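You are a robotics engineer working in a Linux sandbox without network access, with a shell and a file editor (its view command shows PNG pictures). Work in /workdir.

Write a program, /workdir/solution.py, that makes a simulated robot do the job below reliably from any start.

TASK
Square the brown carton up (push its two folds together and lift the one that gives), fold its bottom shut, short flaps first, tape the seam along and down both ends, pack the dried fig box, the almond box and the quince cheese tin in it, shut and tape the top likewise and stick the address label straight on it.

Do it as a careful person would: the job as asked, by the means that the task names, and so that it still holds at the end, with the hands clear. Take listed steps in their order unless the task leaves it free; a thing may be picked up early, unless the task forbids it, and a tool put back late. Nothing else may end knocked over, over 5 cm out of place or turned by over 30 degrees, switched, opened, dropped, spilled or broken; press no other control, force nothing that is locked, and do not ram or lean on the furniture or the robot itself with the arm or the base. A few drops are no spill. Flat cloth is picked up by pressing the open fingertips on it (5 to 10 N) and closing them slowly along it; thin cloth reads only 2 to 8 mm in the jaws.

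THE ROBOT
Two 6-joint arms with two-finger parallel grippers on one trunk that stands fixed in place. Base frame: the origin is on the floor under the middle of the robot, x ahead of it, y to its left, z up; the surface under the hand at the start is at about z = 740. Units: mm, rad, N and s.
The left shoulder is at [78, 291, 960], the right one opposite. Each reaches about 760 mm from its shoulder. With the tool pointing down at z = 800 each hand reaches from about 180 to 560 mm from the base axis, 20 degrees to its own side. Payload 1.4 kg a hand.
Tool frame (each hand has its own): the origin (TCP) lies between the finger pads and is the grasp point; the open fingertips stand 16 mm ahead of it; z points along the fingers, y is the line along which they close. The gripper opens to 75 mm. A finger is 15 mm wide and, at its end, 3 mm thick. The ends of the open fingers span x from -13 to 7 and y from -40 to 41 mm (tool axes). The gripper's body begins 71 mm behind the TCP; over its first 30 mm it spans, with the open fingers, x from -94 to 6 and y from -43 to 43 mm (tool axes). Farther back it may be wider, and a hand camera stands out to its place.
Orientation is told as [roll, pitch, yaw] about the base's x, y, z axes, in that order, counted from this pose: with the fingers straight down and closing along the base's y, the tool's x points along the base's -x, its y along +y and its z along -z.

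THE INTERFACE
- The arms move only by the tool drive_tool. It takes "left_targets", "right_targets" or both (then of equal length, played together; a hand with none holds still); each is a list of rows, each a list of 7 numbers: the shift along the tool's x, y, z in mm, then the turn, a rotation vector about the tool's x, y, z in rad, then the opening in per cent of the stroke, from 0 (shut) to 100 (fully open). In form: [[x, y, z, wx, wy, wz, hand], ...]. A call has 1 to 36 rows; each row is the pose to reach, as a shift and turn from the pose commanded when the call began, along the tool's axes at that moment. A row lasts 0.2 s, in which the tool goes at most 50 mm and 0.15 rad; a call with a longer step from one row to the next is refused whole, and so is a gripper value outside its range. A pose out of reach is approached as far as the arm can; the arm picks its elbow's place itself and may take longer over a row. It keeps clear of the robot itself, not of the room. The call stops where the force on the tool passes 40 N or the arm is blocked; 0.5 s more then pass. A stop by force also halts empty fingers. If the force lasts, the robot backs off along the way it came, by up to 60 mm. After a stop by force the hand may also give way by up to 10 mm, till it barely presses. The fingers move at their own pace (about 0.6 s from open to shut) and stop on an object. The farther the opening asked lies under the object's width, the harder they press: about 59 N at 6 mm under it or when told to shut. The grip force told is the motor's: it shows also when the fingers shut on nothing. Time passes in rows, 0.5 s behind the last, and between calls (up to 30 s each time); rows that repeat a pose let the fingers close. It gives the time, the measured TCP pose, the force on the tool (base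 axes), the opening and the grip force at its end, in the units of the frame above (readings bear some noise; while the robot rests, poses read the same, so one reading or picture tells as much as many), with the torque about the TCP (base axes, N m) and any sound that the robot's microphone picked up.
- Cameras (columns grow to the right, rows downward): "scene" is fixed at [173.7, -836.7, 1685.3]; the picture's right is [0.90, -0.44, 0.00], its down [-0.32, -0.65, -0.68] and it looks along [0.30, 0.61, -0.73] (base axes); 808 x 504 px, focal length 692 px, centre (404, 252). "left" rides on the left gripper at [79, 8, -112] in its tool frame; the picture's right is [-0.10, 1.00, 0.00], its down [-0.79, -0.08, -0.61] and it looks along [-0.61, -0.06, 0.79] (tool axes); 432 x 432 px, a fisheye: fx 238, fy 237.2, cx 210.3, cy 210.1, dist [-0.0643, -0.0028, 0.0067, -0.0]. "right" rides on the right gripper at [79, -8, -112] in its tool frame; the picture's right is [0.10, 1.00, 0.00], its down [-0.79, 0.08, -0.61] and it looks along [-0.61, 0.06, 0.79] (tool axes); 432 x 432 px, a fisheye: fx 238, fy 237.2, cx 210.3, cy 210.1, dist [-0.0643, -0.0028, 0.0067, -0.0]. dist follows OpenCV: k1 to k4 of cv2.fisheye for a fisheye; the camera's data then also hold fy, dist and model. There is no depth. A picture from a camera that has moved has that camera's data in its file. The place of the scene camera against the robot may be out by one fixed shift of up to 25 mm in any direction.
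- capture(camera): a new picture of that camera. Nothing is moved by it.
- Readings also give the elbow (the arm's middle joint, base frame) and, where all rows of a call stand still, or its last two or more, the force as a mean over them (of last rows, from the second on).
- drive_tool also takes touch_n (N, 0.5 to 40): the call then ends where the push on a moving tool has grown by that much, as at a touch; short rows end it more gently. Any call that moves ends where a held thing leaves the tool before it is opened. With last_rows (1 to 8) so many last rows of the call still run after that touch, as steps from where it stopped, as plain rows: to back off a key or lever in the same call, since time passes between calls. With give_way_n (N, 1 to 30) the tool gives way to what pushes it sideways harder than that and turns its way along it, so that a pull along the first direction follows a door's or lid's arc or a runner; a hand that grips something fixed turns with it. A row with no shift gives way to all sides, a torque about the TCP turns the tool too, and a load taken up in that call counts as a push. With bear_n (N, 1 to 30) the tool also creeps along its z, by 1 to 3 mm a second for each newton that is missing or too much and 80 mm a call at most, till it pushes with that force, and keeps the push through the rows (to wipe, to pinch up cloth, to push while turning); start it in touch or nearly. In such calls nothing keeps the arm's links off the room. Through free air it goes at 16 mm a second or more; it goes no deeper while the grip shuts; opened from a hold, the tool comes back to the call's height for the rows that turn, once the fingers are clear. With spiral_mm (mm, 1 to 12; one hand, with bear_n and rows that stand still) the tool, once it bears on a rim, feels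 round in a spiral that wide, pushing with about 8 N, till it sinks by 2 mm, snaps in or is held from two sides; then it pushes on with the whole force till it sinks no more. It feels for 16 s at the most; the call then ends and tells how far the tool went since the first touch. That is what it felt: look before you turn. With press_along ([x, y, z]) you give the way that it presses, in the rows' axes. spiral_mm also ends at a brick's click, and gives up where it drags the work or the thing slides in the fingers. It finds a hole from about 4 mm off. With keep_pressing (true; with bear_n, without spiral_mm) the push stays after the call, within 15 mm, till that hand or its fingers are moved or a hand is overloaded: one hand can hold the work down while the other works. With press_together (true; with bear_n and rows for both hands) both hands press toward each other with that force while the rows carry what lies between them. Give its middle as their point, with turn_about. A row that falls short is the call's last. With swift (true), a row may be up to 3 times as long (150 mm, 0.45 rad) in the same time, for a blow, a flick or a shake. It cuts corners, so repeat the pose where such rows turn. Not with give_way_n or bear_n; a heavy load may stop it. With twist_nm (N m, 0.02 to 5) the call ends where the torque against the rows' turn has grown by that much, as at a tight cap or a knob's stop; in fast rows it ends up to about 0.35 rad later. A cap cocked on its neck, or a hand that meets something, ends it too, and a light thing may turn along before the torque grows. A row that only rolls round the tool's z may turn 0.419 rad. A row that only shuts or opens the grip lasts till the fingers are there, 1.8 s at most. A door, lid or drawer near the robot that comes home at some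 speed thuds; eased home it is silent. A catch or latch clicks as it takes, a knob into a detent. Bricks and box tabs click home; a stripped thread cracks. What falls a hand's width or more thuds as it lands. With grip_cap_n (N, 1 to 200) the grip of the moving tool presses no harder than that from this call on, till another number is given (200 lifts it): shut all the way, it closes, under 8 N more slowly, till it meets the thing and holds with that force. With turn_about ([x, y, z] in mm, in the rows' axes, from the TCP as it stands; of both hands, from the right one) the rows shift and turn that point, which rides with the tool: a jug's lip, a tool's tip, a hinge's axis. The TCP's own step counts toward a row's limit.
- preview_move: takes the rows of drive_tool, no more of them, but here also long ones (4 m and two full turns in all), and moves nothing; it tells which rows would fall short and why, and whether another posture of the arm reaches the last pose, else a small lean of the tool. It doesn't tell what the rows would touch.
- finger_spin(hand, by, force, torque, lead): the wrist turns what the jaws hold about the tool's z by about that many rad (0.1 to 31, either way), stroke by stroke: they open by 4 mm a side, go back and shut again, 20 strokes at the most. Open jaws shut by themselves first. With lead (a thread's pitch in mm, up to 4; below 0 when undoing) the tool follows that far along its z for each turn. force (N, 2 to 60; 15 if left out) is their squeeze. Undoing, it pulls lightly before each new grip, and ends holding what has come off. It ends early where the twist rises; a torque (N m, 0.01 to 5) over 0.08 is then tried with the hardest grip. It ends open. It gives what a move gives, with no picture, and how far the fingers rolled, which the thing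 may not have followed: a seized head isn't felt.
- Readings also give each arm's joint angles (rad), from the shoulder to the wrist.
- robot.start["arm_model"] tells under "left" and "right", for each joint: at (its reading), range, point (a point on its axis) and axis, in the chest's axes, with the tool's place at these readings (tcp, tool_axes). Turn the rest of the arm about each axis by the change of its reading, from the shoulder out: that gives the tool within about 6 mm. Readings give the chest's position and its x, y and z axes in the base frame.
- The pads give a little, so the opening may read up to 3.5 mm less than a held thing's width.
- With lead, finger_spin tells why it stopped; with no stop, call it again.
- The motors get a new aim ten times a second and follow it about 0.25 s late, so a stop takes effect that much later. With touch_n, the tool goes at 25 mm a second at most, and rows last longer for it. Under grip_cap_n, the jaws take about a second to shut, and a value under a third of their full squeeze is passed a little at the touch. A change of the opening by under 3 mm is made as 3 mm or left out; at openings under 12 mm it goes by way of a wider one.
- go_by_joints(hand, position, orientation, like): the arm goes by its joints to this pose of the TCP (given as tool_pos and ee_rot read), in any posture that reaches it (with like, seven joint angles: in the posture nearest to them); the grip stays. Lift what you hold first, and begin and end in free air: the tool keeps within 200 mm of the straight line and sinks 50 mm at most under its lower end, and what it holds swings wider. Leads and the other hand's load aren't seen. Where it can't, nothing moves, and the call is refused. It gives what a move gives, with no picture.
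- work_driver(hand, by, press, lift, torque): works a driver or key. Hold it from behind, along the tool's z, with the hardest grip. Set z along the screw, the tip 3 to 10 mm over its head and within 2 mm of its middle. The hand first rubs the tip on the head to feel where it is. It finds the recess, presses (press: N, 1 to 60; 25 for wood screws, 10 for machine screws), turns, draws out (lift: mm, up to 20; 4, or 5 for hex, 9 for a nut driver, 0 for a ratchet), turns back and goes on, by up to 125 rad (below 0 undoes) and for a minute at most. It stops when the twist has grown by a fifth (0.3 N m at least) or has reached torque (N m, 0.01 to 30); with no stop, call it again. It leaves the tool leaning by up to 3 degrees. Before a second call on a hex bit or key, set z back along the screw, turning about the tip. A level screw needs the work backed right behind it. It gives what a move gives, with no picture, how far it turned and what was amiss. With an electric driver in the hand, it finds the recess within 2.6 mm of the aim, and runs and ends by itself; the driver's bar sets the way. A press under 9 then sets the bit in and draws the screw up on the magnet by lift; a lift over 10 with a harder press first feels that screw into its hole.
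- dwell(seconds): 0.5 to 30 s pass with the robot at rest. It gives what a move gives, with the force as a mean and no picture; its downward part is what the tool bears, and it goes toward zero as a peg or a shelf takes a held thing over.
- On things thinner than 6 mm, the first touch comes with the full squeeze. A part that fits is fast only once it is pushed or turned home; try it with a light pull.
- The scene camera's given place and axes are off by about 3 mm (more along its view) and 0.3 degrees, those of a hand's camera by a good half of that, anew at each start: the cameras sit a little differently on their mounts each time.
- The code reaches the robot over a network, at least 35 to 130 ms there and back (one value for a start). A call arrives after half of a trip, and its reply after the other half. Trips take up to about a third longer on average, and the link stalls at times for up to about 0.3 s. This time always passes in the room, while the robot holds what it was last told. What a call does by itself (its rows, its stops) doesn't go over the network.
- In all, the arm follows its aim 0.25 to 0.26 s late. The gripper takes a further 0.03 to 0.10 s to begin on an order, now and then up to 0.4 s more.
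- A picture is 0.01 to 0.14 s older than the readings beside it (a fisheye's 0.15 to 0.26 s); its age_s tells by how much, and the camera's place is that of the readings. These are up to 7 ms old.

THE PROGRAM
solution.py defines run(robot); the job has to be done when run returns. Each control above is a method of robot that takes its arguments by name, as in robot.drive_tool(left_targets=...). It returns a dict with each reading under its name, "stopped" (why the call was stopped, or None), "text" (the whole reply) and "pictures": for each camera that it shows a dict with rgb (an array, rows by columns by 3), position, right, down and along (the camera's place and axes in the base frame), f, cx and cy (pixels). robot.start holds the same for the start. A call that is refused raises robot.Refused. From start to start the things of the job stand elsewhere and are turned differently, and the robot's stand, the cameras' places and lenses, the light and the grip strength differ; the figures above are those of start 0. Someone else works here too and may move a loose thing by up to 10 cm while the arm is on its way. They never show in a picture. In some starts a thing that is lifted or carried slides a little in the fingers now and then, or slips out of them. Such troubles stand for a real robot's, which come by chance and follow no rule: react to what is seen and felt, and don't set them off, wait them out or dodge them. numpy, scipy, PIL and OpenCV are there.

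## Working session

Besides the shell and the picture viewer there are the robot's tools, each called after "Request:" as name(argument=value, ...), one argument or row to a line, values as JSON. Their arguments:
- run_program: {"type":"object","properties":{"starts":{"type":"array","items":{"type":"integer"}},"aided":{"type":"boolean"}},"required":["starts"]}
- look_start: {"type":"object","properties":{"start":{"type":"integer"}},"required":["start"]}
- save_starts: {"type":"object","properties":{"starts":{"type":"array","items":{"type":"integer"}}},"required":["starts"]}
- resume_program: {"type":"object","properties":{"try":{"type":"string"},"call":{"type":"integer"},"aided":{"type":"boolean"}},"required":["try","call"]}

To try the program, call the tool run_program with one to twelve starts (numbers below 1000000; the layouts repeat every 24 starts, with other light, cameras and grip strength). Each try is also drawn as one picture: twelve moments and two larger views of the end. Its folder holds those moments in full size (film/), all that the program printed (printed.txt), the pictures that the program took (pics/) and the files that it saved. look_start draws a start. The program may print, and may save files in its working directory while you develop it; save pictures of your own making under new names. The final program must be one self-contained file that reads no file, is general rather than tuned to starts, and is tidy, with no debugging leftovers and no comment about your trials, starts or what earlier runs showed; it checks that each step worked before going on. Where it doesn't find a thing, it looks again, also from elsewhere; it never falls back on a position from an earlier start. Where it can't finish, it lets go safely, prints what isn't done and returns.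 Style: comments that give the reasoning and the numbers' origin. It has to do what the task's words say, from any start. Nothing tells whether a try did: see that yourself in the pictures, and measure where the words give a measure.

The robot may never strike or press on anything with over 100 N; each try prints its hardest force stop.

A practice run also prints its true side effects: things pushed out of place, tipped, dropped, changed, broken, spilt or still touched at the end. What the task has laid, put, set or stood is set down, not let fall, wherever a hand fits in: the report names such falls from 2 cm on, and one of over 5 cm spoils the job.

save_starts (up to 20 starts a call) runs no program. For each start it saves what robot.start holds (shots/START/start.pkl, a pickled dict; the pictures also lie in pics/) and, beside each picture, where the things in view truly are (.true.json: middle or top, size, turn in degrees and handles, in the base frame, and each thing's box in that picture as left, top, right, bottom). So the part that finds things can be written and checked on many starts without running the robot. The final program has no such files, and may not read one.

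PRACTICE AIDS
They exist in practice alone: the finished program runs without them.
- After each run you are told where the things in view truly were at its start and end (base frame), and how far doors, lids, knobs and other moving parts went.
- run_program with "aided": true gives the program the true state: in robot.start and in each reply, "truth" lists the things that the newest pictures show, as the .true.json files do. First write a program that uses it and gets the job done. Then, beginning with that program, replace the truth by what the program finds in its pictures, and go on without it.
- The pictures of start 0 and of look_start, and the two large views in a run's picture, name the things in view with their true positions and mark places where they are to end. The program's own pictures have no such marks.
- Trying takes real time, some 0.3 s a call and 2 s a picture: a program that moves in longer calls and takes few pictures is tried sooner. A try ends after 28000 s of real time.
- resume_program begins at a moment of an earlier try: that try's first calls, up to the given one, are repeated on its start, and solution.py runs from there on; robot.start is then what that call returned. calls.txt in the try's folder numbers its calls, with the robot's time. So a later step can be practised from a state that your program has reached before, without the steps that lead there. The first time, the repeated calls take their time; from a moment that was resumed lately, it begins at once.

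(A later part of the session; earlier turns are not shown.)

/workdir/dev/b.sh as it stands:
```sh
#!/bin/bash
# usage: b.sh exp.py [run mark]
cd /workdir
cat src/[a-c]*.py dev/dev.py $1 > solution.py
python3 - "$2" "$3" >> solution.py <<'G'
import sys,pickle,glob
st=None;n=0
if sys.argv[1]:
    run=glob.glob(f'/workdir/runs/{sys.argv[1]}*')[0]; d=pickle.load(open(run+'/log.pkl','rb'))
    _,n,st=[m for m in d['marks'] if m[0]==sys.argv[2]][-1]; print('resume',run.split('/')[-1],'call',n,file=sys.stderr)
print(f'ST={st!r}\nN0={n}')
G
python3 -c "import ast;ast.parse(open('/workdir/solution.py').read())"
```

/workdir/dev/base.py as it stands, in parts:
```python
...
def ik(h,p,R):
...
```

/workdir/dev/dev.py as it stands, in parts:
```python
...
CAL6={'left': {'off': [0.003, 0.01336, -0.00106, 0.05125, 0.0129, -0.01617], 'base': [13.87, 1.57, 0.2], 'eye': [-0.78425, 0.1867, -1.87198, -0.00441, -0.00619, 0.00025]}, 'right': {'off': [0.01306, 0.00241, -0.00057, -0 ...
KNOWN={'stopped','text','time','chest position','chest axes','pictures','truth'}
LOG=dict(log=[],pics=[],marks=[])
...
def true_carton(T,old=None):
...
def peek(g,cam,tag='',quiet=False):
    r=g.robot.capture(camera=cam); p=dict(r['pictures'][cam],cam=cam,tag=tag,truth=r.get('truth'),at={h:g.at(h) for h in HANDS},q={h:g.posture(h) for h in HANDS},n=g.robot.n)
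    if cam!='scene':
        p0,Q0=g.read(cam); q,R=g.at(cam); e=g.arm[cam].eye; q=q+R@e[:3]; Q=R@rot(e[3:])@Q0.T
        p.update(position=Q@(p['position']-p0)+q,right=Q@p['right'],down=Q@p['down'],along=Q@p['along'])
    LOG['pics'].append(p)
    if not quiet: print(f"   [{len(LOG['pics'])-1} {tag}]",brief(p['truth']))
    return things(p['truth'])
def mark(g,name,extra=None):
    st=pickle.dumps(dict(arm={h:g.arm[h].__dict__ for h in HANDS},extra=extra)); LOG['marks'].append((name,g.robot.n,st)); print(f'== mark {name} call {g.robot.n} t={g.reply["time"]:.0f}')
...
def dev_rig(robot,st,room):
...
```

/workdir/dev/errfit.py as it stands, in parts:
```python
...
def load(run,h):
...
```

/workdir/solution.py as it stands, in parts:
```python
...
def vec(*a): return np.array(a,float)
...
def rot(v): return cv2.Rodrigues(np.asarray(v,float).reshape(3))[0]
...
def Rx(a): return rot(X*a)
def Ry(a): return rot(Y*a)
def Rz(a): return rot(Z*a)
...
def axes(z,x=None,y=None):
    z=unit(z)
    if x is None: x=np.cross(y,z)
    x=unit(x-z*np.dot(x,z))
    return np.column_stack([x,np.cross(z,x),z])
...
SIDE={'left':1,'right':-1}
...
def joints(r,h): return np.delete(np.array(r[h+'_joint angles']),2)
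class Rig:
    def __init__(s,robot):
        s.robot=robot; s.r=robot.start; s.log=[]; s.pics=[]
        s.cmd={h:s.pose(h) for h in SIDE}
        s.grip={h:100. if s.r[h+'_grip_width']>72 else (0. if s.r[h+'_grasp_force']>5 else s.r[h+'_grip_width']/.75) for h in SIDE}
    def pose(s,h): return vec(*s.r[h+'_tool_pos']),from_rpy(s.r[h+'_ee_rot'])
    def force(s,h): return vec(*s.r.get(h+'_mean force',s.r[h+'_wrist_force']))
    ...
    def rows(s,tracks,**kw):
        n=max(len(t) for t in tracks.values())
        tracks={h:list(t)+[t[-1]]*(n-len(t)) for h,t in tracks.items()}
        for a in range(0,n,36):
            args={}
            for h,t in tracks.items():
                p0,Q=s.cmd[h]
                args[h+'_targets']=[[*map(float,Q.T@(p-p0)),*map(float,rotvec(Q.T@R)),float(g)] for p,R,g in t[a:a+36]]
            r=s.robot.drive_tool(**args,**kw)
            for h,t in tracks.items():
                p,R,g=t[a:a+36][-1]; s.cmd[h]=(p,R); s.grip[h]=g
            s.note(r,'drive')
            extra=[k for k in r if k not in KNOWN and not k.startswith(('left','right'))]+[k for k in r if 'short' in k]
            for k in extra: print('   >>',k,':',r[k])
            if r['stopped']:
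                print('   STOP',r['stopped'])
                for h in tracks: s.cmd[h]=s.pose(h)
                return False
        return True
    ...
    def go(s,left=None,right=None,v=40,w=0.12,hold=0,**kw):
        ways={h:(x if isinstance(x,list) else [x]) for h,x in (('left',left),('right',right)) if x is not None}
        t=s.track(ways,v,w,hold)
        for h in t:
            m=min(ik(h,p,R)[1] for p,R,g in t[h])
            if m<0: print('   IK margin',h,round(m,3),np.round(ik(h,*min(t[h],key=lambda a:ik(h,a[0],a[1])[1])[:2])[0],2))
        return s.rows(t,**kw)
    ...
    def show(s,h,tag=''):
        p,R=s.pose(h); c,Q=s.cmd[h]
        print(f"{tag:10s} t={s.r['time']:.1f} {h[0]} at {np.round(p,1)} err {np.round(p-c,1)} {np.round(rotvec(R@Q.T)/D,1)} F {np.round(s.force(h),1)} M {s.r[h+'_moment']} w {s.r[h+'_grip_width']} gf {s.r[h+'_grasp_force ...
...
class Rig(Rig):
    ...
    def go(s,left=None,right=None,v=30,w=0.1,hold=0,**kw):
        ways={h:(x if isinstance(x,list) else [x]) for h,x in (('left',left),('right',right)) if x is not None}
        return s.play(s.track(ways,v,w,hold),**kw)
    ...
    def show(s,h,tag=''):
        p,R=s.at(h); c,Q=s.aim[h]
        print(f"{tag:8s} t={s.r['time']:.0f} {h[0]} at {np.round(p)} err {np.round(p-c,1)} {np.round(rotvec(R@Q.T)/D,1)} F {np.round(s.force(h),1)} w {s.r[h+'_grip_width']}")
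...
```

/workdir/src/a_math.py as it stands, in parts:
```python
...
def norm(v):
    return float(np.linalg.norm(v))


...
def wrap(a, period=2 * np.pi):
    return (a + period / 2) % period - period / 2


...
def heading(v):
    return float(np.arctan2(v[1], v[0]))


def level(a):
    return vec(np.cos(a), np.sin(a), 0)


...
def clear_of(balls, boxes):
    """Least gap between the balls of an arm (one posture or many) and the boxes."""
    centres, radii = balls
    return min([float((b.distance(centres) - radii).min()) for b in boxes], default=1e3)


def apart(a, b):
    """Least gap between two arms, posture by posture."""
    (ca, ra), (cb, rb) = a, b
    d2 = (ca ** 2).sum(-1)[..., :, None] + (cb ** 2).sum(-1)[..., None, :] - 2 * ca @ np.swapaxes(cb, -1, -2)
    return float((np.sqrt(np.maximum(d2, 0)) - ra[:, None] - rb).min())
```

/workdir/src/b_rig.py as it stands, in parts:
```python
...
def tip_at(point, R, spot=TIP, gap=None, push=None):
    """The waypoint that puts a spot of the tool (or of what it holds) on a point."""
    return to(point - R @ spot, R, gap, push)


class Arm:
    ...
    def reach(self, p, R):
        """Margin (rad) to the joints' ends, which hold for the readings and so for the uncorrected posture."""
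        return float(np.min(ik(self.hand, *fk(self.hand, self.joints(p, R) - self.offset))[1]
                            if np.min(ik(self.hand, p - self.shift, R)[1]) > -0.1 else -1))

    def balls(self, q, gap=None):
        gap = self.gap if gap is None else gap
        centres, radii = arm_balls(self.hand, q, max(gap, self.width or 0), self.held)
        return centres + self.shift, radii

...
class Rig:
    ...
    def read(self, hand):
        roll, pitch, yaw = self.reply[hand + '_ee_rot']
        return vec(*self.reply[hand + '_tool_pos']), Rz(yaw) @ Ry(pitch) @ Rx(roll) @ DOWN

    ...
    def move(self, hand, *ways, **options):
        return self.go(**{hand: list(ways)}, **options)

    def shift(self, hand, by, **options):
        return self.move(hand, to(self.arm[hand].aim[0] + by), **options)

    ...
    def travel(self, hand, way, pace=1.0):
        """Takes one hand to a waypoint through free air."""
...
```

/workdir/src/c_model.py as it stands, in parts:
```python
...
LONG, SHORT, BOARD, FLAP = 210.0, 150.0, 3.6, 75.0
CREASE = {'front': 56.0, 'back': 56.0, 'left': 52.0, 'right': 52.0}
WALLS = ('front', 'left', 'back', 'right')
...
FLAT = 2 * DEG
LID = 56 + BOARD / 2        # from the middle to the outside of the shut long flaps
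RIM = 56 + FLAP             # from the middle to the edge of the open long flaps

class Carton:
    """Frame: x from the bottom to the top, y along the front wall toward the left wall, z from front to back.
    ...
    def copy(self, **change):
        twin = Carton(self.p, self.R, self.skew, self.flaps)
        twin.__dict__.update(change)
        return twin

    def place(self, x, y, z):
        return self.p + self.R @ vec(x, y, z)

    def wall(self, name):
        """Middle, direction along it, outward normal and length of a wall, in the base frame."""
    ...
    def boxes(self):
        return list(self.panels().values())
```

```bash
cd /workdir; sed -i "s/CREASE = {'front': 56.0, 'back': 56.0,/CREASE = {'front': 55.5, 'back': 55.5,/; s/^LID = 56 + /LID = 55.5 + /; s/^RIM = 56 + /RIM = 55.5 + /" src/c_model.py
cat > dev/fake.py <<'F'
# offline stand-in for the robot: follows commands exactly; reports arm-arm and reach problems
import sys,pickle,numpy as np
src=open('/workdir/solution.py').read(); ns={}; exec(src,ns); globals().update(ns)
class Fake:
    Refused=RuntimeError
    def __init__(s):
        s.start=pickle.load(open('/workdir/shots/6/start.pkl','rb')); s.r={k:v for k,v in s.start.items()}
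        if ns['ST']:
            st=pickle.loads(ns['ST'])
            for h in HANDS: s.put(h,*st['arm'][h]['sent'])
            s.start=dict(s.r)
    def put(s,h,p,R): s.r[h+'_tool_pos']=list(p); s.r[h+'_ee_rot']=list(Rotation.from_matrix(R@DOWN).as_euler('xyz'))
    def drive_tool(s,**kw):
        for h in HANDS:
            t=kw.get(h+'_targets')
            if t is None: continue
            t=np.array(t); d=np.diff(np.vstack([np.zeros(7),t]),axis=0)
            if np.linalg.norm(d[:,:3],axis=1).max()>50 or np.linalg.norm(d[:,3:6],axis=1).max()>.15: print('TOO LONG ROW',h,np.linalg.norm(d[:,:3],axis=1).max(),np.linalg.norm(d[:,3:6],axis=1).max())
            e=s.r[h+'_ee_rot']; R=Rz(e[2])@Ry(e[1])@Rx(e[0])@DOWN; s.put(h,s.r[h+'_tool_pos']+R@t[-1,:3],R@rot(t[-1,3:6])); n=len(t); s.r[h+'_grip_width']=t[-1,6]*.75
        s.r['time']+=n*.2+.6; s.r['stopped']=None; return dict(s.r)
    def dwell(s,seconds): s.r['time']+=seconds; return dict(s.r)
    def capture(s,camera): return dict(s.r,truth=None)
play=ns['Rig'].play
def checked(g,rows,**kw):
    q={h:g.arm[h].joints(np.array([r[0] for r in rows[h]]),np.array([r[1] for r in rows[h]])) if h in rows else g.arm[h].joints(*g.arm[h].aim) for h in HANDS}
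    b={h:g.arm[h].balls(q[h],rows[h][-1][2] if h in rows else None) for h in HANDS}; ap=apart(b['left'],b['right'])
    m={h[0]:round(g.arm[h].reach(np.array([r[0] for r in rows[h]]),np.array([r[1] for r in rows[h]])),2) for h in rows}
    ob={h[0]:round(clear_of(b[h],ns.get('FIXED',[]))) for h in rows}
    if ap<15 or min(m.values())<.12 or min(ob.values())<10: print(f'   !! t={g.reply["time"]:.0f} apart {ap:.0f} reach {m} obst {ob}',file=sys.stdout)
    return play(g,rows,**kw)
ns['Rig'].play=checked; ns['DRY']=True
np.set_printoptions(suppress=True,precision=2,linewidth=200)
ns['peek']=lambda *a,**k:{}; ns['show']=lambda *a,**k:None
spy=ns['Spy'](Fake()); ns['exp'](spy,pickle.loads(ns['ST']) if ns['ST'] else None)
F
cat > dev/x0.py <<'F'
DRY=False
FIXED=[Box((353,113,758),Rz(-84*DEG),(100,52,36)),Box((417,288,757),Rz(-80*DEG),(85,50,34)),Box((385,-385,762),np.eye(3),(52,52,44)),Box((621,200,777),np.eye(3),(120,120,76)),Box((514,-466,769),Rz(10*DEG),(310,130,58)),Box((950,-50,870),np.eye(3),(260,440,265))]
class W: c=None; fixed=FIXED
def room(): return W.fixed+(W.c.boxes() if W.c else [])
def see(g,cam,tag,expect=None):
    T=peek(g,cam,tag); c=true_carton(T,W.c) if T else None
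    W.c=c or expect or W.c; return W.c
def square(g):
    c=W.c; A=c.R
    RL=A@axes(vec(np.sin(33*DEG),0,-np.cos(33*DEG)),Y); pin=vec(-3,2.5*np.sign((A.T@RL)[0,1]),16)
    lip=lambda x,z: c.place(-RIM+x,-15,-75+z)
    low=vec(-3,-14.5,16); g.arm['left'].spot=pin; g.arm['right'].spot=low
    def fold(t,r=141,x=-110,out=3.5):
        R=A@Rz(50*DEG*np.clip((t/DEG-60)/60,0,1))@Rx(35*DEG)@DOWN
        return tip_at(c.place(x,-105-r*np.cos(t),-75-out+r*np.sin(t)),R,low)
    g.travel('left',tip_at(lip(0,45),RL,pin,gap=0)); w=fold(0,160); g.travel('right',to(w[0]+70*Z,w[1],25))
    g.go(left=[tip_at(lip(2,8),RL,pin)],right=[to(w[0]+5*Z)],speed=9)
    g.move('left',tip_at(lip(3.5,-.5),RL,pin),speed=2,hold=2); g.move('left',to(push=A@vec(2,0,-14)),hold=1); show(g,'left','pin')
    g.move('right',fold(0,158,out=5.5),fold(0,141,out=5.5),speed=3,hold=1)
    g.move('right',*[fold(t*DEG) for t in range(5,40,5)],speed=4); see(g,'right','35')
    g.move('right',*[fold(t*DEG,141 if t<100 else 136) for t in range(40,148,5)],speed=8,hold=2); show(g,'right'); see(g,'right','145')
    g.move('right',*[fold(t*DEG,136) for t in range(140,80,-5)],speed=10)
    g.shift('right',A@vec(0,-15,50),speed=12); see(g,'right','free',c.copy(skew=np.pi/2))
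    g.move('left',to(push=np.zeros(3)),to(g.arm['left'].aim[0]+A@vec(-40,0,50)),speed=12)
    for h in HANDS: g.arm[h].spot=TIP
EDGE=vec(6,0,15)
def pinch_way(h,mid,axis,half,alpha,gamma=30*DEG,gap=None,force=None):
    out=axis*SIDE[h]; fwd=np.cross(axis,Z); d=fwd*np.sin(alpha)-Z*np.cos(alpha)
    R=axes(d*np.cos(gamma)-out*np.sin(gamma),-out)
    return tip_at(mid+out*half,R,EDGE,gap,None if force is None else -out*force)
def tumble(g,mid,axis,half,mid2,axis2,lift,a0=75*DEG,F=5,gap=60):
    for h in HANDS:
        g.arm[h].spot=EDGE; g.travel(h,pinch_way(h,mid+Z*25,axis,half+30,a0,gap=gap))
    both=lambda *a,**k:{h:[pinch_way(h,*a,**k)] for h in HANDS}
    g.go(**both(mid,axis,half+12,a0),speed=12); g.go(**both(mid,axis,half,a0),speed=3); g.go(**both(mid,axis,half,a0,force=F),hold=1)
    show(g,'left','pinch'); show(g,'right'); peek(g,'left','pinch')
    ways={h:[] for h in HANDS}
    for t in np.linspace(0,1,13)[1:]:
        m=mid+(mid2-mid)*t; m[2]=max(m[2],TABLE+lift(t*np.pi/2)+12); ax=level(heading(axis)+wrap(heading(axis2)-heading(axis))*t)
        for h in HANDS: ways[h].append(pinch_way(h,m,ax,half,a0-t*np.pi/2,force=F))
    g.go(**ways,speed=10,turn=.06,hold=1); show(g,'left','up'); show(g,'right'); peek(g,'left','turned')
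    g.go(**both(mid2-2*Z,axis2,half,a0-np.pi/2,force=F),speed=3,hold=1); peek(g,'left','down')
    g.go(**both(mid2-2*Z,axis2,half,a0-np.pi/2,force=0)); g.go(**both(mid2,axis2,half+25,a0-np.pi/2),speed=6)
    for h in HANDS: g.arm[h].spot=TIP
F
cat > dev/x1.py <<'F'
def exp(robot,st):
    g=dev_rig(robot,st,room)
    W.c=Carton(vec(490,-55,818.6),np.eye(3),FLAT)
    square(g); mark(g,'squared',W.c.__dict__)
    c=W.c; mid=(c.wall('left')[0]+c.wall('right')[0])/2
    tumble(g,mid,c.R[:,1],LONG/2+BOARD,vec(450,-70,TABLE+RIM),Y,lambda t:78.6*np.cos(t)+RIM*np.sin(t))
    see(g,'left','stands',Carton(vec(450,-70,TABLE+RIM),Ry(np.pi/2))); peek(g,'scene'); mark(g,'stands',W.c.__dict__)
F
cat > dev/B <<'F'
#!/bin/bash
cd /workdir; cat dev/x0.py $1 > /tmp/x.py; dev/b.sh /tmp/x.py $2 $3 && python3 dev/fake.py
F
chmod +x dev/B; dev/B dev/x1.py
```

```text
   >> #1 t=4 arm_model : {'left': {'at': [0.33214, 0.30578, 0.0, 1.56242, 1.26397, 1.57795, 0.33091], 'range': [[-2.58309, 3.01942], [-1.53589, 2.05949], [0.0, 0.0], [0.03491, 3.05433], [-1.53589, 1.53589], [0.03491, 3.10669], [-2.05949, 2.05949]], 'point': [[60.0, 300.0, -40.9], [78.9, 293.5, 0.0], [78.9, 293.5, 0.0], [154.0, 267.5, 251.8], [392.1, 185.4, 237.3], [430.1, 172.3, 163.7], [393.1, 185.3, 128.0]], 'axis': [[0.0, 0.0, -1.0], [0.3261, 0.9453, 0.0], [0.0, 0.0, 0.0], [0.3261, 0.9453, 0.0], [0.3261, 0.9453, 0.0], [0.9453, -0.3261, 0.0095], [-0.0113, -0.0037, 0.9999]], 'slides': [False, False, False, False, False, False, False], 'tcp': [350.6, 185.9, -3.5], 'tool_axes': [[-0.9999, 0.0013, -0.0113], [0.0012, 1.0, 0.0037], [0.0113, 0.0037, -0.9999]]}, 'right': {'at': [0.3276, 0.30142, 0.0, 1.57935, 1.28072, 1.56364, 0.32533], 'range': [[-2.58309, 3.01942], [-1.53589, 2.05949], [0.0, 0.0], [0.03491, 3.05433], [-1.53589, 1.53589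], [0.03491, 3.10669], [-2.05949, 2.05949]], 'point': [[60.0, -300.0, -40.9], [78.9, -293.5, 0.0], [78.9, -293.5, 0.0], [153.2, -268.3, 252.1], [391.4, -187.4, 234.5], [427.4, -175.2, 159.7], [389.3, -187.8, 125.2]], 'axis': [[0.0, 0.0, 1.0], [-0.3217, 0.9468, 0.0], [0.0, 0.0, 0.0], [-0.3217, 0.9468, 0.0], [-0.3217, 0.9468, 0.0], [-0.9466, -0.3217, 0.0199], [-0.0211, 0.0004, -0.9998]], 'slides': [False, False, False, False, False, False, False], 'tcp': [342.5, -187.9, -4.8], 'tool_axes': [[-0.9998, -0.0022, 0.0211], [-0.0022, 1.0, 0.0004], [-0.0211, 0.0004, -0.9998]]}}
   >> #2 t=6 arm_model : {'left': {'at': [0.33214, 0.30578, 0.0, 1.56242, 1.26397, 1.57795, 0.33091], 'range': [[-2.58309, 3.01942], [-1.53589, 2.05949], [0.0, 0.0], [0.03491, 3.05433], [-1.53589, 1.53589], [0.03491, 3.10669], [-2.05949, 2.05949]], 'point': [[60.0, 300.0, -40.9], [78.9, 293.5, 0.0], [78.9, 293.5, 0.0], [154.0, 267.5, 251.8], [392.1, 185.4, 237.3], [430.1, 172.3, 163.7], [393.1, 185.3, 128.0]], 'axis': [[0.0, 0.0, -1.0], [0.3261, 0.9453, 0.0], [0.0, 0.0, 0.0], [0.3261, 0.9453, 0.0], [0.3261, 0.9453, 0.0], [0.9453, -0.3261, 0.0095], [-0.0113, -0.0037, 0.9999]], 'slides': [False, False, False, False, False, False, False], 'tcp': [350.6, 185.9, -3.5], 'tool_axes': [[-0.9999, 0.0013, -0.0113], [0.0012, 1.0, 0.0037], [0.0113, 0.0037, -0.9999]]}, 'right': {'at': [0.3276, 0.30142, 0.0, 1.57935, 1.28072, 1.56364, 0.32533], 'range': [[-2.58309, 3.01942], [-1.53589, 2.05949], [0.0, 0.0], [0.03491, 3.05433], [-1.53589, 1.53589], [0.03491, 3.10669], [-2.05949, 2.05949]], 'point': [[60.0, -300.0, -40.9], [78.9, -293.5, 0.0], [78.9, -293.5, 0.0], [153.2, -268.3, 252.1], [391.4, -187.4, 234.5], [427.4, -175.2, 159.7], [389.3, -187.8, 125.2]], 'axis': [[0.0, 0.0, 1.0], [-0.3217, 0.9468, 0.0], [0.0, 0.0, 0.0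], [-0.3217, 0.9468, 0.0], [-0.3217, 0.9468, 0.0], [-0.9466, -0.3217, 0.0199], [-0.0211, 0.0004, -0.9998]], 'slides': [False, False, False, False, False, False, False], 'tcp': [342.5, -187.9, -4.8], 'tool_axes': [[-0.9998, -0.0022, 0.0211], [-0.0022, 1.0, 0.0004], [-0.0211, 0.0004, -0.9998]]}}
   !! t=6 apart 142 reach {'l': 0.89, 'r': 0.49} obst {'l': 89, 'r': -3}
   >> #3 t=8 arm_model : {'left': {'at': [0.33214, 0.30578, 0.0, 1.56242, 1.26397, 1.57795, 0.33091], 'range': [[-2.58309, 3.01942], [-1.53589, 2.05949], [0.0, 0.0], [0.03491, 3.05433], [-1.53589, 1.53589], [0.03491, 3.10669], [-2.05949, 2.05949]], 'point': [[60.0, 300.0, -40.9], [78.9, 293.5, 0.0], [78.9, 293.5, 0.0], [154.0, 267.5, 251.8], [392.1, 185.4, 237.3], [430.1, 172.3, 163.7], [393.1, 185.3, 128.0]], 'axis': [[0.0, 0.0, -1.0], [0.3261, 0.9453, 0.0], [0.0, 0.0, 0.0], [0.3261, 0.9453, 0.0], [0.3261, 0.9453, 0.0], [0.9453, -0.3261, 0.0095], [-0.0113, -0.0037, 0.9999]], 'slides': [False, False, False, False, False, False, False], 'tcp': [350.6, 185.9, -3.5], 'tool_axes': [[-0.9999, 0.0013, -0.0113], [0.0012, 1.0, 0.0037], [0.0113, 0.0037, -0.9999]]}, 'right': {'at': [0.3276, 0.30142, 0.0, 1.57935, 1.28072, 1.56364, 0.32533], 'range': [[-2.58309, 3.01942], [-1.53589, 2.05949], [0.0, 0.0], [0.03491, 3.05433], [-1.53589, 1.53589], [0.03491, 3.10669], [-2.05949, 2.05949]], 'point': [[60.0, -300.0, -40.9], [78.9, -293.5, 0.0], [78.9, -293.5, 0.0], [153.2, -268.3, 252.1], [391.4, -187.4, 234.5], [427.4, -175.2, 159.7], [389.3, -187.8, 125.2]], 'axis': [[0.0, 0.0, 1.0], [-0.3217, 0.9468, 0.0], [0.0, 0.0, 0.0], [-0.3217, 0.9468, 0.0], [-0.3217, 0.9468, 0.0], [-0.9466, -0.3217, 0.0199], [-0.0211, 0.0004, -0.9998]], 'slides': [False, False, False, False, False, False, False], 'tcp': [342.5, -187.9, -4.8], 'tool_axes':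 [[-0.9998, -0.0022, 0.0211], [-0.0022, 1.0, 0.0004], [-0.0211, 0.0004, -0.9998]]}}
   >> #4 t=10 arm_model : {'left': {'at': [0.33214, 0.30578, 0.0, 1.56242, 1.26397, 1.57795, 0.33091], 'range': [[-2.58309, 3.01942], [-1.53589, 2.05949], [0.0, 0.0], [0.03491, 3.05433], [-1.53589, 1.53589], [0.03491, 3.10669], [-2.05949, 2.05949]], 'point': [[60.0, 300.0, -40.9], [78.9, 293.5, 0.0], [78.9, 293.5, 0.0], [154.0, 267.5, 251.8], [392.1, 185.4, 237.3], [430.1, 172.3, 163.7], [393.1, 185.3, 128.0]], 'axis': [[0.0, 0.0, -1.0], [0.3261, 0.9453, 0.0], [0.0, 0.0, 0.0], [0.3261, 0.9453, 0.0], [0.3261, 0.9453, 0.0], [0.9453, -0.3261, 0.0095], [-0.0113, -0.0037, 0.9999]], 'slides': [False, False, False, False, False, False, False], 'tcp': [350.6, 185.9, -3.5], 'tool_axes': [[-0.9999, 0.0013, -0.0113], [0.0012, 1.0, 0.0037], [0.0113, 0.0037, -0.9999]]}, 'right': {'at': [0.3276, 0.30142, 0.0, 1.57935, 1.28072, 1.56364, 0.32533], 'range': [[-2.58309, 3.01942], [-1.53589, 2.05949], [0.0, 0.0], [0.03491, 3.05433], [-1.53589, 1.53589], [0.03491, 3.10669], [-2.05949, 2.05949]], 'point': [[60.0, -300.0, -40.9], [78.9, -293.5, 0.0], [78.9, -293.5, 0.0], [153.2, -268.3, 252.1], [391.4, -187.4, 234.5], [427.4, -175.2, 159.7], [389.3, -187.8, 125.2]], 'axis': [[0.0, 0.0, 1.0], [-0.3217, 0.9468, 0.0], [0.0, 0.0, 0.0], [-0.3217, 0.9468, 0.0], [-0.3217, 0.9468, 0.0], [-0.9466, -0.3217, 0.0199], [-0.0211, 0.0004, -0.9998]], 'slides': [False, False, False, False, False, False, False], 'tcp': [342.5, -187.9, -4.8], 'tool_axes': [[-0.9998, -0.0022, 0.0211], [-0.0022, 1.0, 0.0004], [-0.0211, 0.0004, -0.9998]]}}
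   >> #5 t=13 arm_model : {'left': {'at': [0.33214, 0.30578, 0.0, 1.56242, 1.26397, 1.57795, 0.33091], 'range': [[-2.58309, 3.01942], [-1.53589, 2.05949], [0.0, 0.0], [0.03491, 3.05433], [-1.53589, 1.53589], [0.03491, 3.10669], [-2.05949, 2.05949]], 'point': [[60.0, 300.0, -40.9], [78.9, 293.5, 0.0], [78.9, 293.5, 0.0], [154.0, 267.5, 251.8], [392.1, 185.4, 237.3], [430.1, 172.3, 163.7], [393.1, 185.3, 128.0]], 'axis': [[0.0, 0.0, -1.0], [0.3261, 0.9453, 0.0], [0.0, 0.0, 0.0], [0.3261, 0.9453, 0.0], [0.3261, 0.9453, 0.0], [0.9453, -0.3261, 0.0095], [-0.0113, -0.0037, 0.9999]], 'slides': [False, False, False, False, False, False, False], 'tcp': [350.6, 185.9, -3.5], 'tool_axes': [[-0.9999, 0.0013, -0.0113], [0.0012, 1.0, 0.0037], [0.0113, 0.0037, -0.9999]]}, 'right': {'at': [0.3276, 0.30142, 0.0, 1.57935, 1.28072, 1.56364, 0.32533], 'range': [[-2.58309, 3.01942], [-1.53589, 2.05949], [0.0, 0.0], [0.03491, 3.05433], [-1.53589, 1.53589], [0.03491, 3.10669], [-2.05949, 2.05949]], 'point': [[60.0, -300.0, -40.9], [78.9, -293.5, 0.0], [78.9, -293.5, 0.0], [153.2, -268.3, 252.1], [391.4, -187.4, 234.5], [427.4, -175.2, 159.7], [389.3, -187.8, 125.2]], 'axis': [[0.0, 0.0, 1.0], [-0.3217, 0.9468, 0.0], [0.0, 0.0, 0.0], [-0.3217, 0.9468, 0.0], [-0.3217, 0.9468, 0.0], [-0.9466, -0.3217, 0.0199], [-0.0211, 0.0004, -0.9998]], 'slides': [False, False, False, False, False, False, False], 'tcp': [342.5, -187.9, -4.8], 'tool_axes': [[-0.9998, -0.0022, 0.0211], [-0.0022, 1.0, 0.0004], [-0.0211, 0.0004, -0.9998]]}}
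   !! t=13 apart 130 reach {'r': 0.66} obst {'r': -8}
   >> #6 t=15 arm_model : {'left': {'at': [0.33214, 0.30578, 0.0, 1.56242, 1.26397, 1.57795, 0.33091], 'range': [[-2.58309, 3.01942], [-1.53589, 2.05949], [0.0, 0.0], [0.03491, 3.05433], [-1.53589, 1.53589], [0.03491, 3.10669], [-2.05949, 2.05949]], 'point': [[60.0, 300.0, -40.9], [78.9, 293.5, 0.0], [78.9, 293.5, 0.0], [154.0, 267.5, 251.8], [392.1, 185.4, 237.3], [430.1, 172.3, 163.7], [393.1, 185.3, 128.0]], 'axis': [[0.0, 0.0, -1.0], [0.3261, 0.9453, 0.0], [0.0, 0.0, 0.0], [0.3261, 0.9453, 0.0], [0.3261, 0.9453, 0.0], [0.9453, -0.3261, 0.0095], [-0.0113, -0.0037, 0.9999]], 'slides': [False, False, False, False, False, False, False], 'tcp': [350.6, 185.9, -3.5], 'tool_axes': [[-0.9999, 0.0013, -0.0113], [0.0012, 1.0, 0.0037], [0.0113, 0.0037, -0.9999]]}, 'right': {'at': [0.3276, 0.30142, 0.0, 1.57935, 1.28072, 1.56364, 0.32533], 'range': [[-2.58309, 3.01942], [-1.53589, 2.05949], [0.0, 0.0], [0.03491, 3.05433], [-1.53589, 1.53589], [0.03491, 3.10669], [-2.05949, 2.05949]], 'point': [[60.0, -300.0, -40.9], [78.9, -293.5, 0.0], [78.9, -293.5, 0.0], [153.2, -268.3, 252.1], [391.4, -187.4, 234.5], [427.4, -175.2, 159.7], [389.3, -187.8, 125.2]], 'axis': [[0.0, 0.0, 1.0], [-0.3217, 0.9468, 0.0], [0.0, 0.0, 0.0], [-0.3217, 0.9468, 0.0], [-0.3217, 0.9468, 0.0], [-0.9466, -0.3217, 0.0199], [-0.0211, 0.0004, -0.9998]], 'slides': [False, False, False, False, False, False, False], 'tcp': [342.5, -187.9, -4.8], 'tool_axes': [[-0.9998, -0.0022, 0.0211], [-0.0022, 1.0, 0.0004], [-0.0211, 0.0004, -0.9998]]}}
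   !! t=15 apart 95 reach {'r': 0.54} obst {'r': 3}
   >> #7 t=22 arm_model : {'left': {'at': [0.33214, 0.30578, 0.0, 1.56242, 1.26397, 1.57795, 0.33091], 'range': [[-2.58309, 3.01942], [-1.53589, 2.05949], [0.0, 0.0], [0.03491, 3.05433], [-1.53589, 1.53589], [0.03491, 3.10669], [-2.05949, 2.05949]], 'point': [[60.0, 300.0, -40.9], [78.9, 293.5, 0.0], [78.9, 293.5, 0.0], [154.0, 267.5, 251.8], [392.1, 185.4, 237.3], [430.1, 172.3, 163.7], [393.1, 185.3, 128.0]], 'axis': [[0.0, 0.0, -1.0], [0.3261, 0.9453, 0.0], [0.0, 0.0, 0.0], [0.3261, 0.9453, 0.0], [0.3261, 0.9453, 0.0], [0.9453, -0.3261, 0.0095], [-0.0113, -0.0037, 0.9999]], 'slides': [False, False, False, False, False, False, False], 'tcp': [350.6, 185.9, -3.5], 'tool_axes': [[-0.9999, 0.0013, -0.0113], [0.0012, 1.0, 0.0037], [0.0113, 0.0037, -0.9999]]}, 'right': {'at': [0.3276, 0.30142, 0.0, 1.57935, 1.28072, 1.56364, 0.32533], 'range': [[-2.58309, 3.01942], [-1.53589, 2.05949], [0.0, 0.0], [0.03491, 3.05433], [-1.53589, 1.53589], [0.03491, 3.10669], [-2.05949, 2.05949]], 'point': [[60.0, -300.0, -40.9], [78.9, -293.5, 0.0], [78.9, -293.5, 0.0], [153.2, -268.3, 252.1], [391.4, -187.4, 234.5], [427.4, -175.2, 159.7], [389.3, -187.8, 125.2]], 'axis': [[0.0, 0.0, 1.0], [-0.3217, 0.9468, 0.0], [0.0, 0.0, 0.0], [-0.3217, 0.9468, 0.0], [-0.3217, 0.9468, 0.0], [-0.9466, -0.3217, 0.0199], [-0.0211, 0.0004, -0.9998]], 'slides': [False, False, False, False, False, False, False], 'tcp': [342.5, -187.9, -4.8], 'tool_axes': [[-0.9998, -0.0022, 0.0211], [-0.0022, 1.0, 0.0004], [-0.0211, 0.0004, -0.9998]]}}
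   !! t=22 apart 21 reach {'r': -0.09} obst {'r': 86}
   >> #8 t=29 arm_model : {'left': {'at': [0.33214, 0.30578, 0.0, 1.56242, 1.26397, 1.57795, 0.33091], 'range': [[-2.58309, 3.01942], [-1.53589, 2.05949], [0.0, 0.0], [0.03491, 3.05433], [-1.53589, 1.53589], [0.03491, 3.10669], [-2.05949, 2.05949]], 'point': [[60.0, 300.0, -40.9], [78.9, 293.5, 0.0], [78.9, 293.5, 0.0], [154.0, 267.5, 251.8], [392.1, 185.4, 237.3], [430.1, 172.3, 163.7], [393.1, 185.3, 128.0]], 'axis': [[0.0, 0.0, -1.0], [0.3261, 0.9453, 0.0], [0.0, 0.0, 0.0], [0.3261, 0.9453, 0.0], [0.3261, 0.9453, 0.0], [0.9453, -0.3261, 0.0095], [-0.0113, -0.0037, 0.9999]], 'slides': [False, False, False, False, False, False, False], 'tcp': [350.6, 185.9, -3.5], 'tool_axes': [[-0.9999, 0.0013, -0.0113], [0.0012, 1.0, 0.0037], [0.0113, 0.0037, -0.9999]]}, 'right': {'at': [0.3276, 0.30142, 0.0, 1.57935, 1.28072, 1.56364, 0.32533], 'range': [[-2.58309, 3.01942], [-1.53589, 2.05949], [0.0, 0.0], [0.03491, 3.05433], [-1.53589, 1.53589], [0.03491, 3.10669], [-2.05949, 2.05949]], 'point': [[60.0, -300.0, -40.9], [78.9, -293.5, 0.0], [78.9, -293.5, 0.0], [153.2, -268.3, 252.1], [391.4, -187.4, 234.5], [427.4, -175.2, 159.7], [389.3, -187.8, 125.2]], 'axis': [[0.0, 0.0, 1.0], [-0.3217, 0.9468, 0.0], [0.0, 0.0, 0.0], [-0.3217, 0.9468, 0.0], [-0.3217, 0.9468, 0.0], [-0.9466, -0.3217, 0.0199], [-0.0211, 0.0004, -0.9998]], 'slides': [False, False, False, False, False, False, False], 'tcp': [342.5, -187.9, -4.8], 'tool_axes': [[-0.9998, -0.0022, 0.0211], [-0.0022, 1.0, 0.0004], [-0.0211, 0.0004, -0.9998]]}}
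   >> #9 t=32 arm_model : {'left': {'at': [0.33214, 0.30578, 0.0, 1.56242, 1.26397, 1.57795, 0.33091], 'range': [[-2.58309, 3.01942], [-1.53589, 2.05949], [0.0, 0.0], [0.03491, 3.05433], [-1.53589, 1.53589], [0.03491, 3.10669], [-2.05949, 2.05949]], 'point': [[60.0, 300.0, -40.9], [78.9, 293.5, 0.0], [78.9, 293.5, 0.0], [154.0, 267.5, 251.8], [392.1, 185.4, 237.3], [430.1, 172.3, 163.7], [393.1, 185.3, 128.0]], 'axis': [[0.0, 0.0, -1.0], [0.3261, 0.9453, 0.0], [0.0, 0.0, 0.0], [0.3261, 0.9453, 0.0], [0.3261, 0.9453, 0.0], [0.9453, -0.3261, 0.0095], [-0.0113, -0.0037, 0.9999]], 'slides': [False, False, False, False, False, False, False], 'tcp': [350.6, 185.9, -3.5], 'tool_axes': [[-0.9999, 0.0013, -0.0113], [0.0012, 1.0, 0.0037], [0.0113, 0.0037, -0.9999]]}, 'right': {'at': [0.3276, 0.30142, 0.0, 1.57935, 1.28072, 1.56364, 0.32533], 'range': [[-2.58309, 3.01942], [-1.53589, 2.05949], [0.0, 0.0], [0.03491, 3.05433], [-1.53589, 1.53589], [0.03491, 3.10669], [-2.05949, 2.05949]], 'point': [[60.0, -300.0, -40.9], [78.9, -293.5, 0.0], [78.9, -293.5, 0.0], [153.2, -268.3, 252.1], [391.4, -187.4, 234.5], [427.4, -175.2, 159.7], [389.3, -187.8, 125.2]], 'axis': [[0.0, 0.0, 1.0], [-0.3217, 0.9468, 0.0], [0.0, 0.0, 0.0], [-0.3217, 0.9468, 0.0], [-0.3217, 0.9468, 0.0], [-0.9466, -0.3217, 0.0199], [-0.0211, 0.0004, -0.9998]], 'slides': [False, False, False, False, False, False, False], 'tcp': [342.5, -187.9, -4.8], 'tool_axes': [[-0.9998, -0.0022, 0.0211], [-0.0022, 1.0, 0.0004], [-0.0211, 0.0004, -0.9998]]}}
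   !! t=32 apart 21 reach {'r': -0.09} obst {'r': 115}
   >> #10 t=37 arm_model : {'left': {'at': [0.33214, 0.30578, 0.0, 1.56242, 1.26397, 1.57795, 0.33091], 'range': [[-2.58309, 3.01942], [-1.53589, 2.05949], [0.0, 0.0], [0.03491, 3.05433], [-1.53589, 1.53589], [0.03491, 3.10669], [-2.05949, 2.05949]], 'point': [[60.0, 300.0, -40.9], [78.9, 293.5, 0.0], [78.9, 293.5, 0.0], [154.0, 267.5, 251.8], [392.1, 185.4, 237.3], [430.1, 172.3, 163.7], [393.1, 185.3, 128.0]], 'axis': [[0.0, 0.0, -1.0], [0.3261, 0.9453, 0.0], [0.0, 0.0, 0.0], [0.3261, 0.9453, 0.0], [0.3261, 0.9453, 0.0], [0.9453, -0.3261, 0.0095], [-0.0113, -0.0037, 0.9999]], 'slides': [False, False, False, False, False, False, False], 'tcp': [350.6, 185.9, -3.5], 'tool_axes': [[-0.9999, 0.0013, -0.0113], [0.0012, 1.0, 0.0037], [0.0113, 0.0037, -0.9999]]}, 'right': {'at': [0.3276, 0.30142, 0.0, 1.57935, 1.28072, 1.56364, 0.32533], 'range': [[-2.58309, 3.01942], [-1.53589, 2.05949], [0.0, 0.0], [0.03491, 3.05433], [-1.53589, 1.53589], [0.03491, 3.10669], [-2.05949, 2.05949]], 'point': [[60.0, -300.0, -40.9], [78.9, -293.5, 0.0], [78.9, -293.5, 0.0], [153.2, -268.3, 252.1], [391.4, -187.4, 234.5], [427.4, -175.2, 159.7], [389.3, -187.8, 125.2]], 'axis': [[0.0, 0.0, 1.0], [-0.3217, 0.9468, 0.0], [0.0, 0.0, 0.0], [-0.3217, 0.9468, 0.0], [-0.3217, 0.9468, 0.0], [-0.9466, -0.3217, 0.0199], [-0.0211, 0.0004, -0.9998]], 'slides': [False, False, False, False, False, False, False], 'tcp': [342.5, -187.9, -4.8], 'tool_axes': [[-0.9998, -0.0022, 0.0211], [-0.0022, 1.0, 0.0004], [-0.0211, 0.0004, -0.9998]]}}
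   !! t=37 apart 42 reach {'r': 0.05} obst {'r': 195}
   >> #11 t=39 arm_model : {'left': {'at': [0.33214, 0.30578, 0.0, 1.56242, 1.26397, 1.57795, 0.33091], 'range': [[-2.58309, 3.01942], [-1.53589, 2.05949], [0.0, 0.0], [0.03491, 3.05433], [-1.53589, 1.53589], [0.03491, 3.10669], [-2.05949, 2.05949]], 'point': [[60.0, 300.0, -40.9], [78.9, 293.5, 0.0], [78.9, 293.5, 0.0], [154.0, 267.5, 251.8], [392.1, 185.4, 237.3], [430.1, 172.3, 163.7], [393.1, 185.3, 128.0]], 'axis': [[0.0, 0.0, -1.0], [0.3261, 0.9453, 0.0], [0.0, 0.0, 0.0], [0.3261, 0.9453, 0.0], [0.3261, 0.9453, 0.0], [0.9453, -0.3261, 0.0095], [-0.0113, -0.0037, 0.9999]], 'slides': [False, False, False, False, False, False, False], 'tcp': [350.6, 185.9, -3.5], 'tool_axes': [[-0.9999, 0.0013, -0.0113], [0.0012, 1.0, 0.0037], [0.0113, 0.0037, -0.9999]]}, 'right': {'at': [0.3276, 0.30142, 0.0, 1.57935, 1.28072, 1.56364, 0.32533], 'range': [[-2.58309, 3.01942], [-1.53589, 2.05949], [0.0, 0.0], [0.03491, 3.05433], [-1.53589, 1.53589], [0.03491, 3.10669], [-2.05949, 2.05949]], 'point': [[60.0, -300.0, -40.9], [78.9, -293.5, 0.0], [78.9, -293.5, 0.0], [153.2, -268.3, 252.1], [391.4, -187.4, 234.5], [427.4, -175.2, 159.7], [389.3, -187.8, 125.2]], 'axis': [[0.0, 0.0, 1.0], [-0.3217, 0.9468, 0.0], [0.0, 0.0, 0.0], [-0.3217, 0.9468, 0.0], [-0.3217, 0.9468, 0.0], [-0.9466, -0.3217, 0.0199], [-0.0211, 0.0004, -0.9998]], 'slides': [False, False, False, False, False, False, False], 'tcp': [342.5, -187.9, -4.8], 'tool_axes': [[-0.9998, -0.0022, 0.0211], [-0.0022, 1.0, 0.0004], [-0.0211, 0.0004, -0.9998]]}}
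   >> #12 t=42 arm_model : {'left': {'at': [0.33214, 0.30578, 0.0, 1.56242, 1.26397, 1.57795, 0.33091], 'range': [[-2.58309, 3.01942], [-1.53589, 2.05949], [0.0, 0.0], [0.03491, 3.05433], [-1.53589, 1.53589], [0.03491, 3.10669], [-2.05949, 2.05949]], 'point': [[60.0, 300.0, -40.9], [78.9, 293.5, 0.0], [78.9, 293.5, 0.0], [154.0, 267.5, 251.8], [392.1, 185.4, 237.3], [430.1, 172.3, 163.7], [393.1, 185.3, 128.0]], 'axis': [[0.0, 0.0, -1.0], [0.3261, 0.9453, 0.0], [0.0, 0.0, 0.0], [0.3261, 0.9453, 0.0], [0.3261, 0.9453, 0.0], [0.9453, -0.3261, 0.0095], [-0.0113, -0.0037, 0.9999]], 'slides': [False, False, False, False, False, False, False], 'tcp': [350.6, 185.9, -3.5], 'tool_axes': [[-0.9999, 0.0013, -0.0113], [0.0012, 1.0, 0.0037], [0.0113, 0.0037, -0.9999]]}, 'right': {'at': [0.3276, 0.30142, 0.0, 1.57935, 1.28072, 1.56364, 0.32533], 'range': [[-2.58309, 3.01942], [-1.53589, 2.05949], [0.0, 0.0], [0.03491, 3.05433], [-1.53589, 1.53589], [0.03491, 3.10669], [-2.05949, 2.05949]], 'point': [[60.0, -300.0, -40.9], [78.9, -293.5, 0.0], [78.9, -293.5, 0.0], [153.2, -268.3, 252.1], [391.4, -187.4, 234.5], [427.4, -175.2, 159.7], [389.3, -187.8, 125.2]], 'axis': [[0.0, 0.0, 1.0], [-0.3217, 0.9468, 0.0], [0.0, 0.0, 0.0], [-0.3217, 0.9468, 0.0], [-0.3217, 0.9468, 0.0], [-0.9466, -0.3217, 0.0199], [-0.0211, 0.0004, -0.9998]], 'slides': [False, False, False, False, False, False, False], 'tcp': [342.5, -187.9, -4.8], 'tool_axes': [[-0.9998, -0.0022, 0.0211], [-0.0022, 1.0, 0.0004], [-0.0211, 0.0004, -0.9998]]}}
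== mark squared call 12 t=42Traceback (most recent call last):
  File "/workdir/dev/fake.py", line 34, in <module>
    spy=ns['Spy'](Fake()); ns['exp'](spy,pickle.loads(ns['ST']) if ns['ST'] else None)
                           ~~~~~~~~~^^^^^^^^^^^^^^^^^^^^^^^^^^^^^^^^^^^^^^^^^^^^^^^^^^
  File "<string>", line 676, in exp
  File "<string>", line 659, in tumble
  File "<string>", line 462, in travel
GiveUp: the left arm cannot reach [480.  96. 846.]
```

```bash
cd /workdir; sed -i "s/^KNOWN={'stopped',/KNOWN={'arm_model','stopped',/" dev/dev.py; sed -i 's#python3 dev/fake.py#python3 dev/fake.py 2>\&1 | cut -c1-200 | tail -40#' dev/B; cat > dev/env.py <<'F'
import glob
for f in sorted(glob.glob('/workdir/src/[a-c]*.py'))+['/workdir/dev/dev.py','/workdir/dev/x0.py']: exec(open(f).read())
np.set_printoptions(suppress=True,precision=2,linewidth=200)
F
cat > /tmp/t.py <<'F'
exec(open('/workdir/dev/env.py').read())
for cx,cy in((450,-50),(400,-50),(450,0),(450,-100)):
  for half in (108,78):
    for gam in (30,45):
        s=f'{cx} {cy} half {half} g{gam}: '
        for h in HANDS:
            for a in (90,75,45,15,0,-15,-30):
                w=pinch_way(h,vec(cx,cy,820 if a>60 else 885),Y,half,a*DEG,gam*DEG); q,m=ik(h,w[0],w[1]); k=np.argmin(np.minimum(q-RANGE[:,0],RANGE[:,1]-q))
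                s+=f'{m:5.2f}' +(f'J{k+1}' if m<.1 else '  ')
            s+=' | '
        print(s)
F
python3 /tmp/t.py
```

```text
450 -50 half 108 g30: -0.50J4-0.11J4 0.24   0.18   0.18   0.20  -0.07J4 | -0.60J4-0.16J4 0.47   0.46   0.46   0.23  -0.16J4 | 
450 -50 half 108 g45: -0.38J4-0.05J4 0.28   0.22   0.21   0.22   0.20   | -0.42J4-0.00J4 0.56   0.57   0.57   0.31  -0.03J4 | 
450 -50 half 78 g30: -0.44J4-0.06J4 0.18   0.10   0.10   0.12  -0.06J4 | -0.59J4-0.17J4 0.39   0.37   0.38   0.27  -0.12J4 | 
450 -50 half 78 g45: -0.34J4-0.03J4 0.22   0.13   0.11   0.12   0.15   | -0.42J4-0.04J4 0.46   0.46   0.46   0.39   0.04J4 | 
400 -50 half 108 g30: -0.72J4-0.32J4 0.19   0.13   0.14   0.16   0.15   | -0.86J4-0.42J4 0.41   0.46   0.46   0.36   0.03J4 | 
400 -50 half 108 g45: -0.59J4-0.26J4 0.25   0.18   0.17   0.19   0.22   | -0.65J4-0.21J4 0.52   0.58   0.58   0.43   0.13   | 
400 -50 half 78 g30: -0.64J4-0.25J4 0.13   0.05J6 0.05J6 0.08J6 0.13   | -0.84J4-0.43J4 0.37   0.35   0.36   0.37   0.07J4 | 
400 -50 half 78 g45: -0.54J4-0.23J4 0.19   0.08J6 0.06J6 0.07J6 0.11   | -0.65J4-0.26J4 0.46   0.45   0.45   0.46   0.20   | 
450 0 half 108 g30: -0.57J4-0.16J4 0.34   0.31   0.32   0.30  -0.10J4 | -0.57J4-0.16J4 0.34   0.31   0.32   0.30  -0.10J4 | 
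450 0 half 108 g45: -0.41J4-0.05J4 0.41   0.38   0.39   0.39   0.08J4 | -0.41J4-0.05J4 0.41   0.38   0.39   0.39   0.08J4 | 
450 0 half 78 g30: -0.53J4-0.14J4 0.28   0.23   0.23   0.25  -0.08J4 | -0.53J4-0.14J4 0.28   0.23   0.23   0.25  -0.08J4 | 
450 0 half 78 g45: -0.40J4-0.06J4 0.33   0.28   0.28   0.29   0.15   | -0.40J4-0.06J4 0.33   0.28   0.28   0.29   0.15   | 
450 -100 half 108 g30: -0.40J4-0.02J4 0.15   0.05J6 0.05J6 0.07J6-0.06J4 | -0.58J4-0.10J4 0.61   0.62   0.52   0.15  -0.23J4 | 
450 -100 half 108 g45: -0.31J4-0.01J4 0.19   0.07J6 0.05J6 0.06J6 0.09J6 | -0.38J4 0.12   0.48   0.58   0.50   0.17  -0.15J4 | 
450 -100 half 78 g30: -0.33J4 0.04J4 0.10J6-0.01J6-0.02J6 0.00J6-0.08J4 | -0.60J4-0.15J4 0.52   0.53   0.52   0.20  -0.19J4 | 
450 -100 half 78 g45: -0.26J4 0.03J4 0.14  -0.00J6-0.03J6-0.04J6-0.01J6 | -0.41J4 0.04J4 0.53   0.59   0.60   0.26  -0.08J4 | 
```

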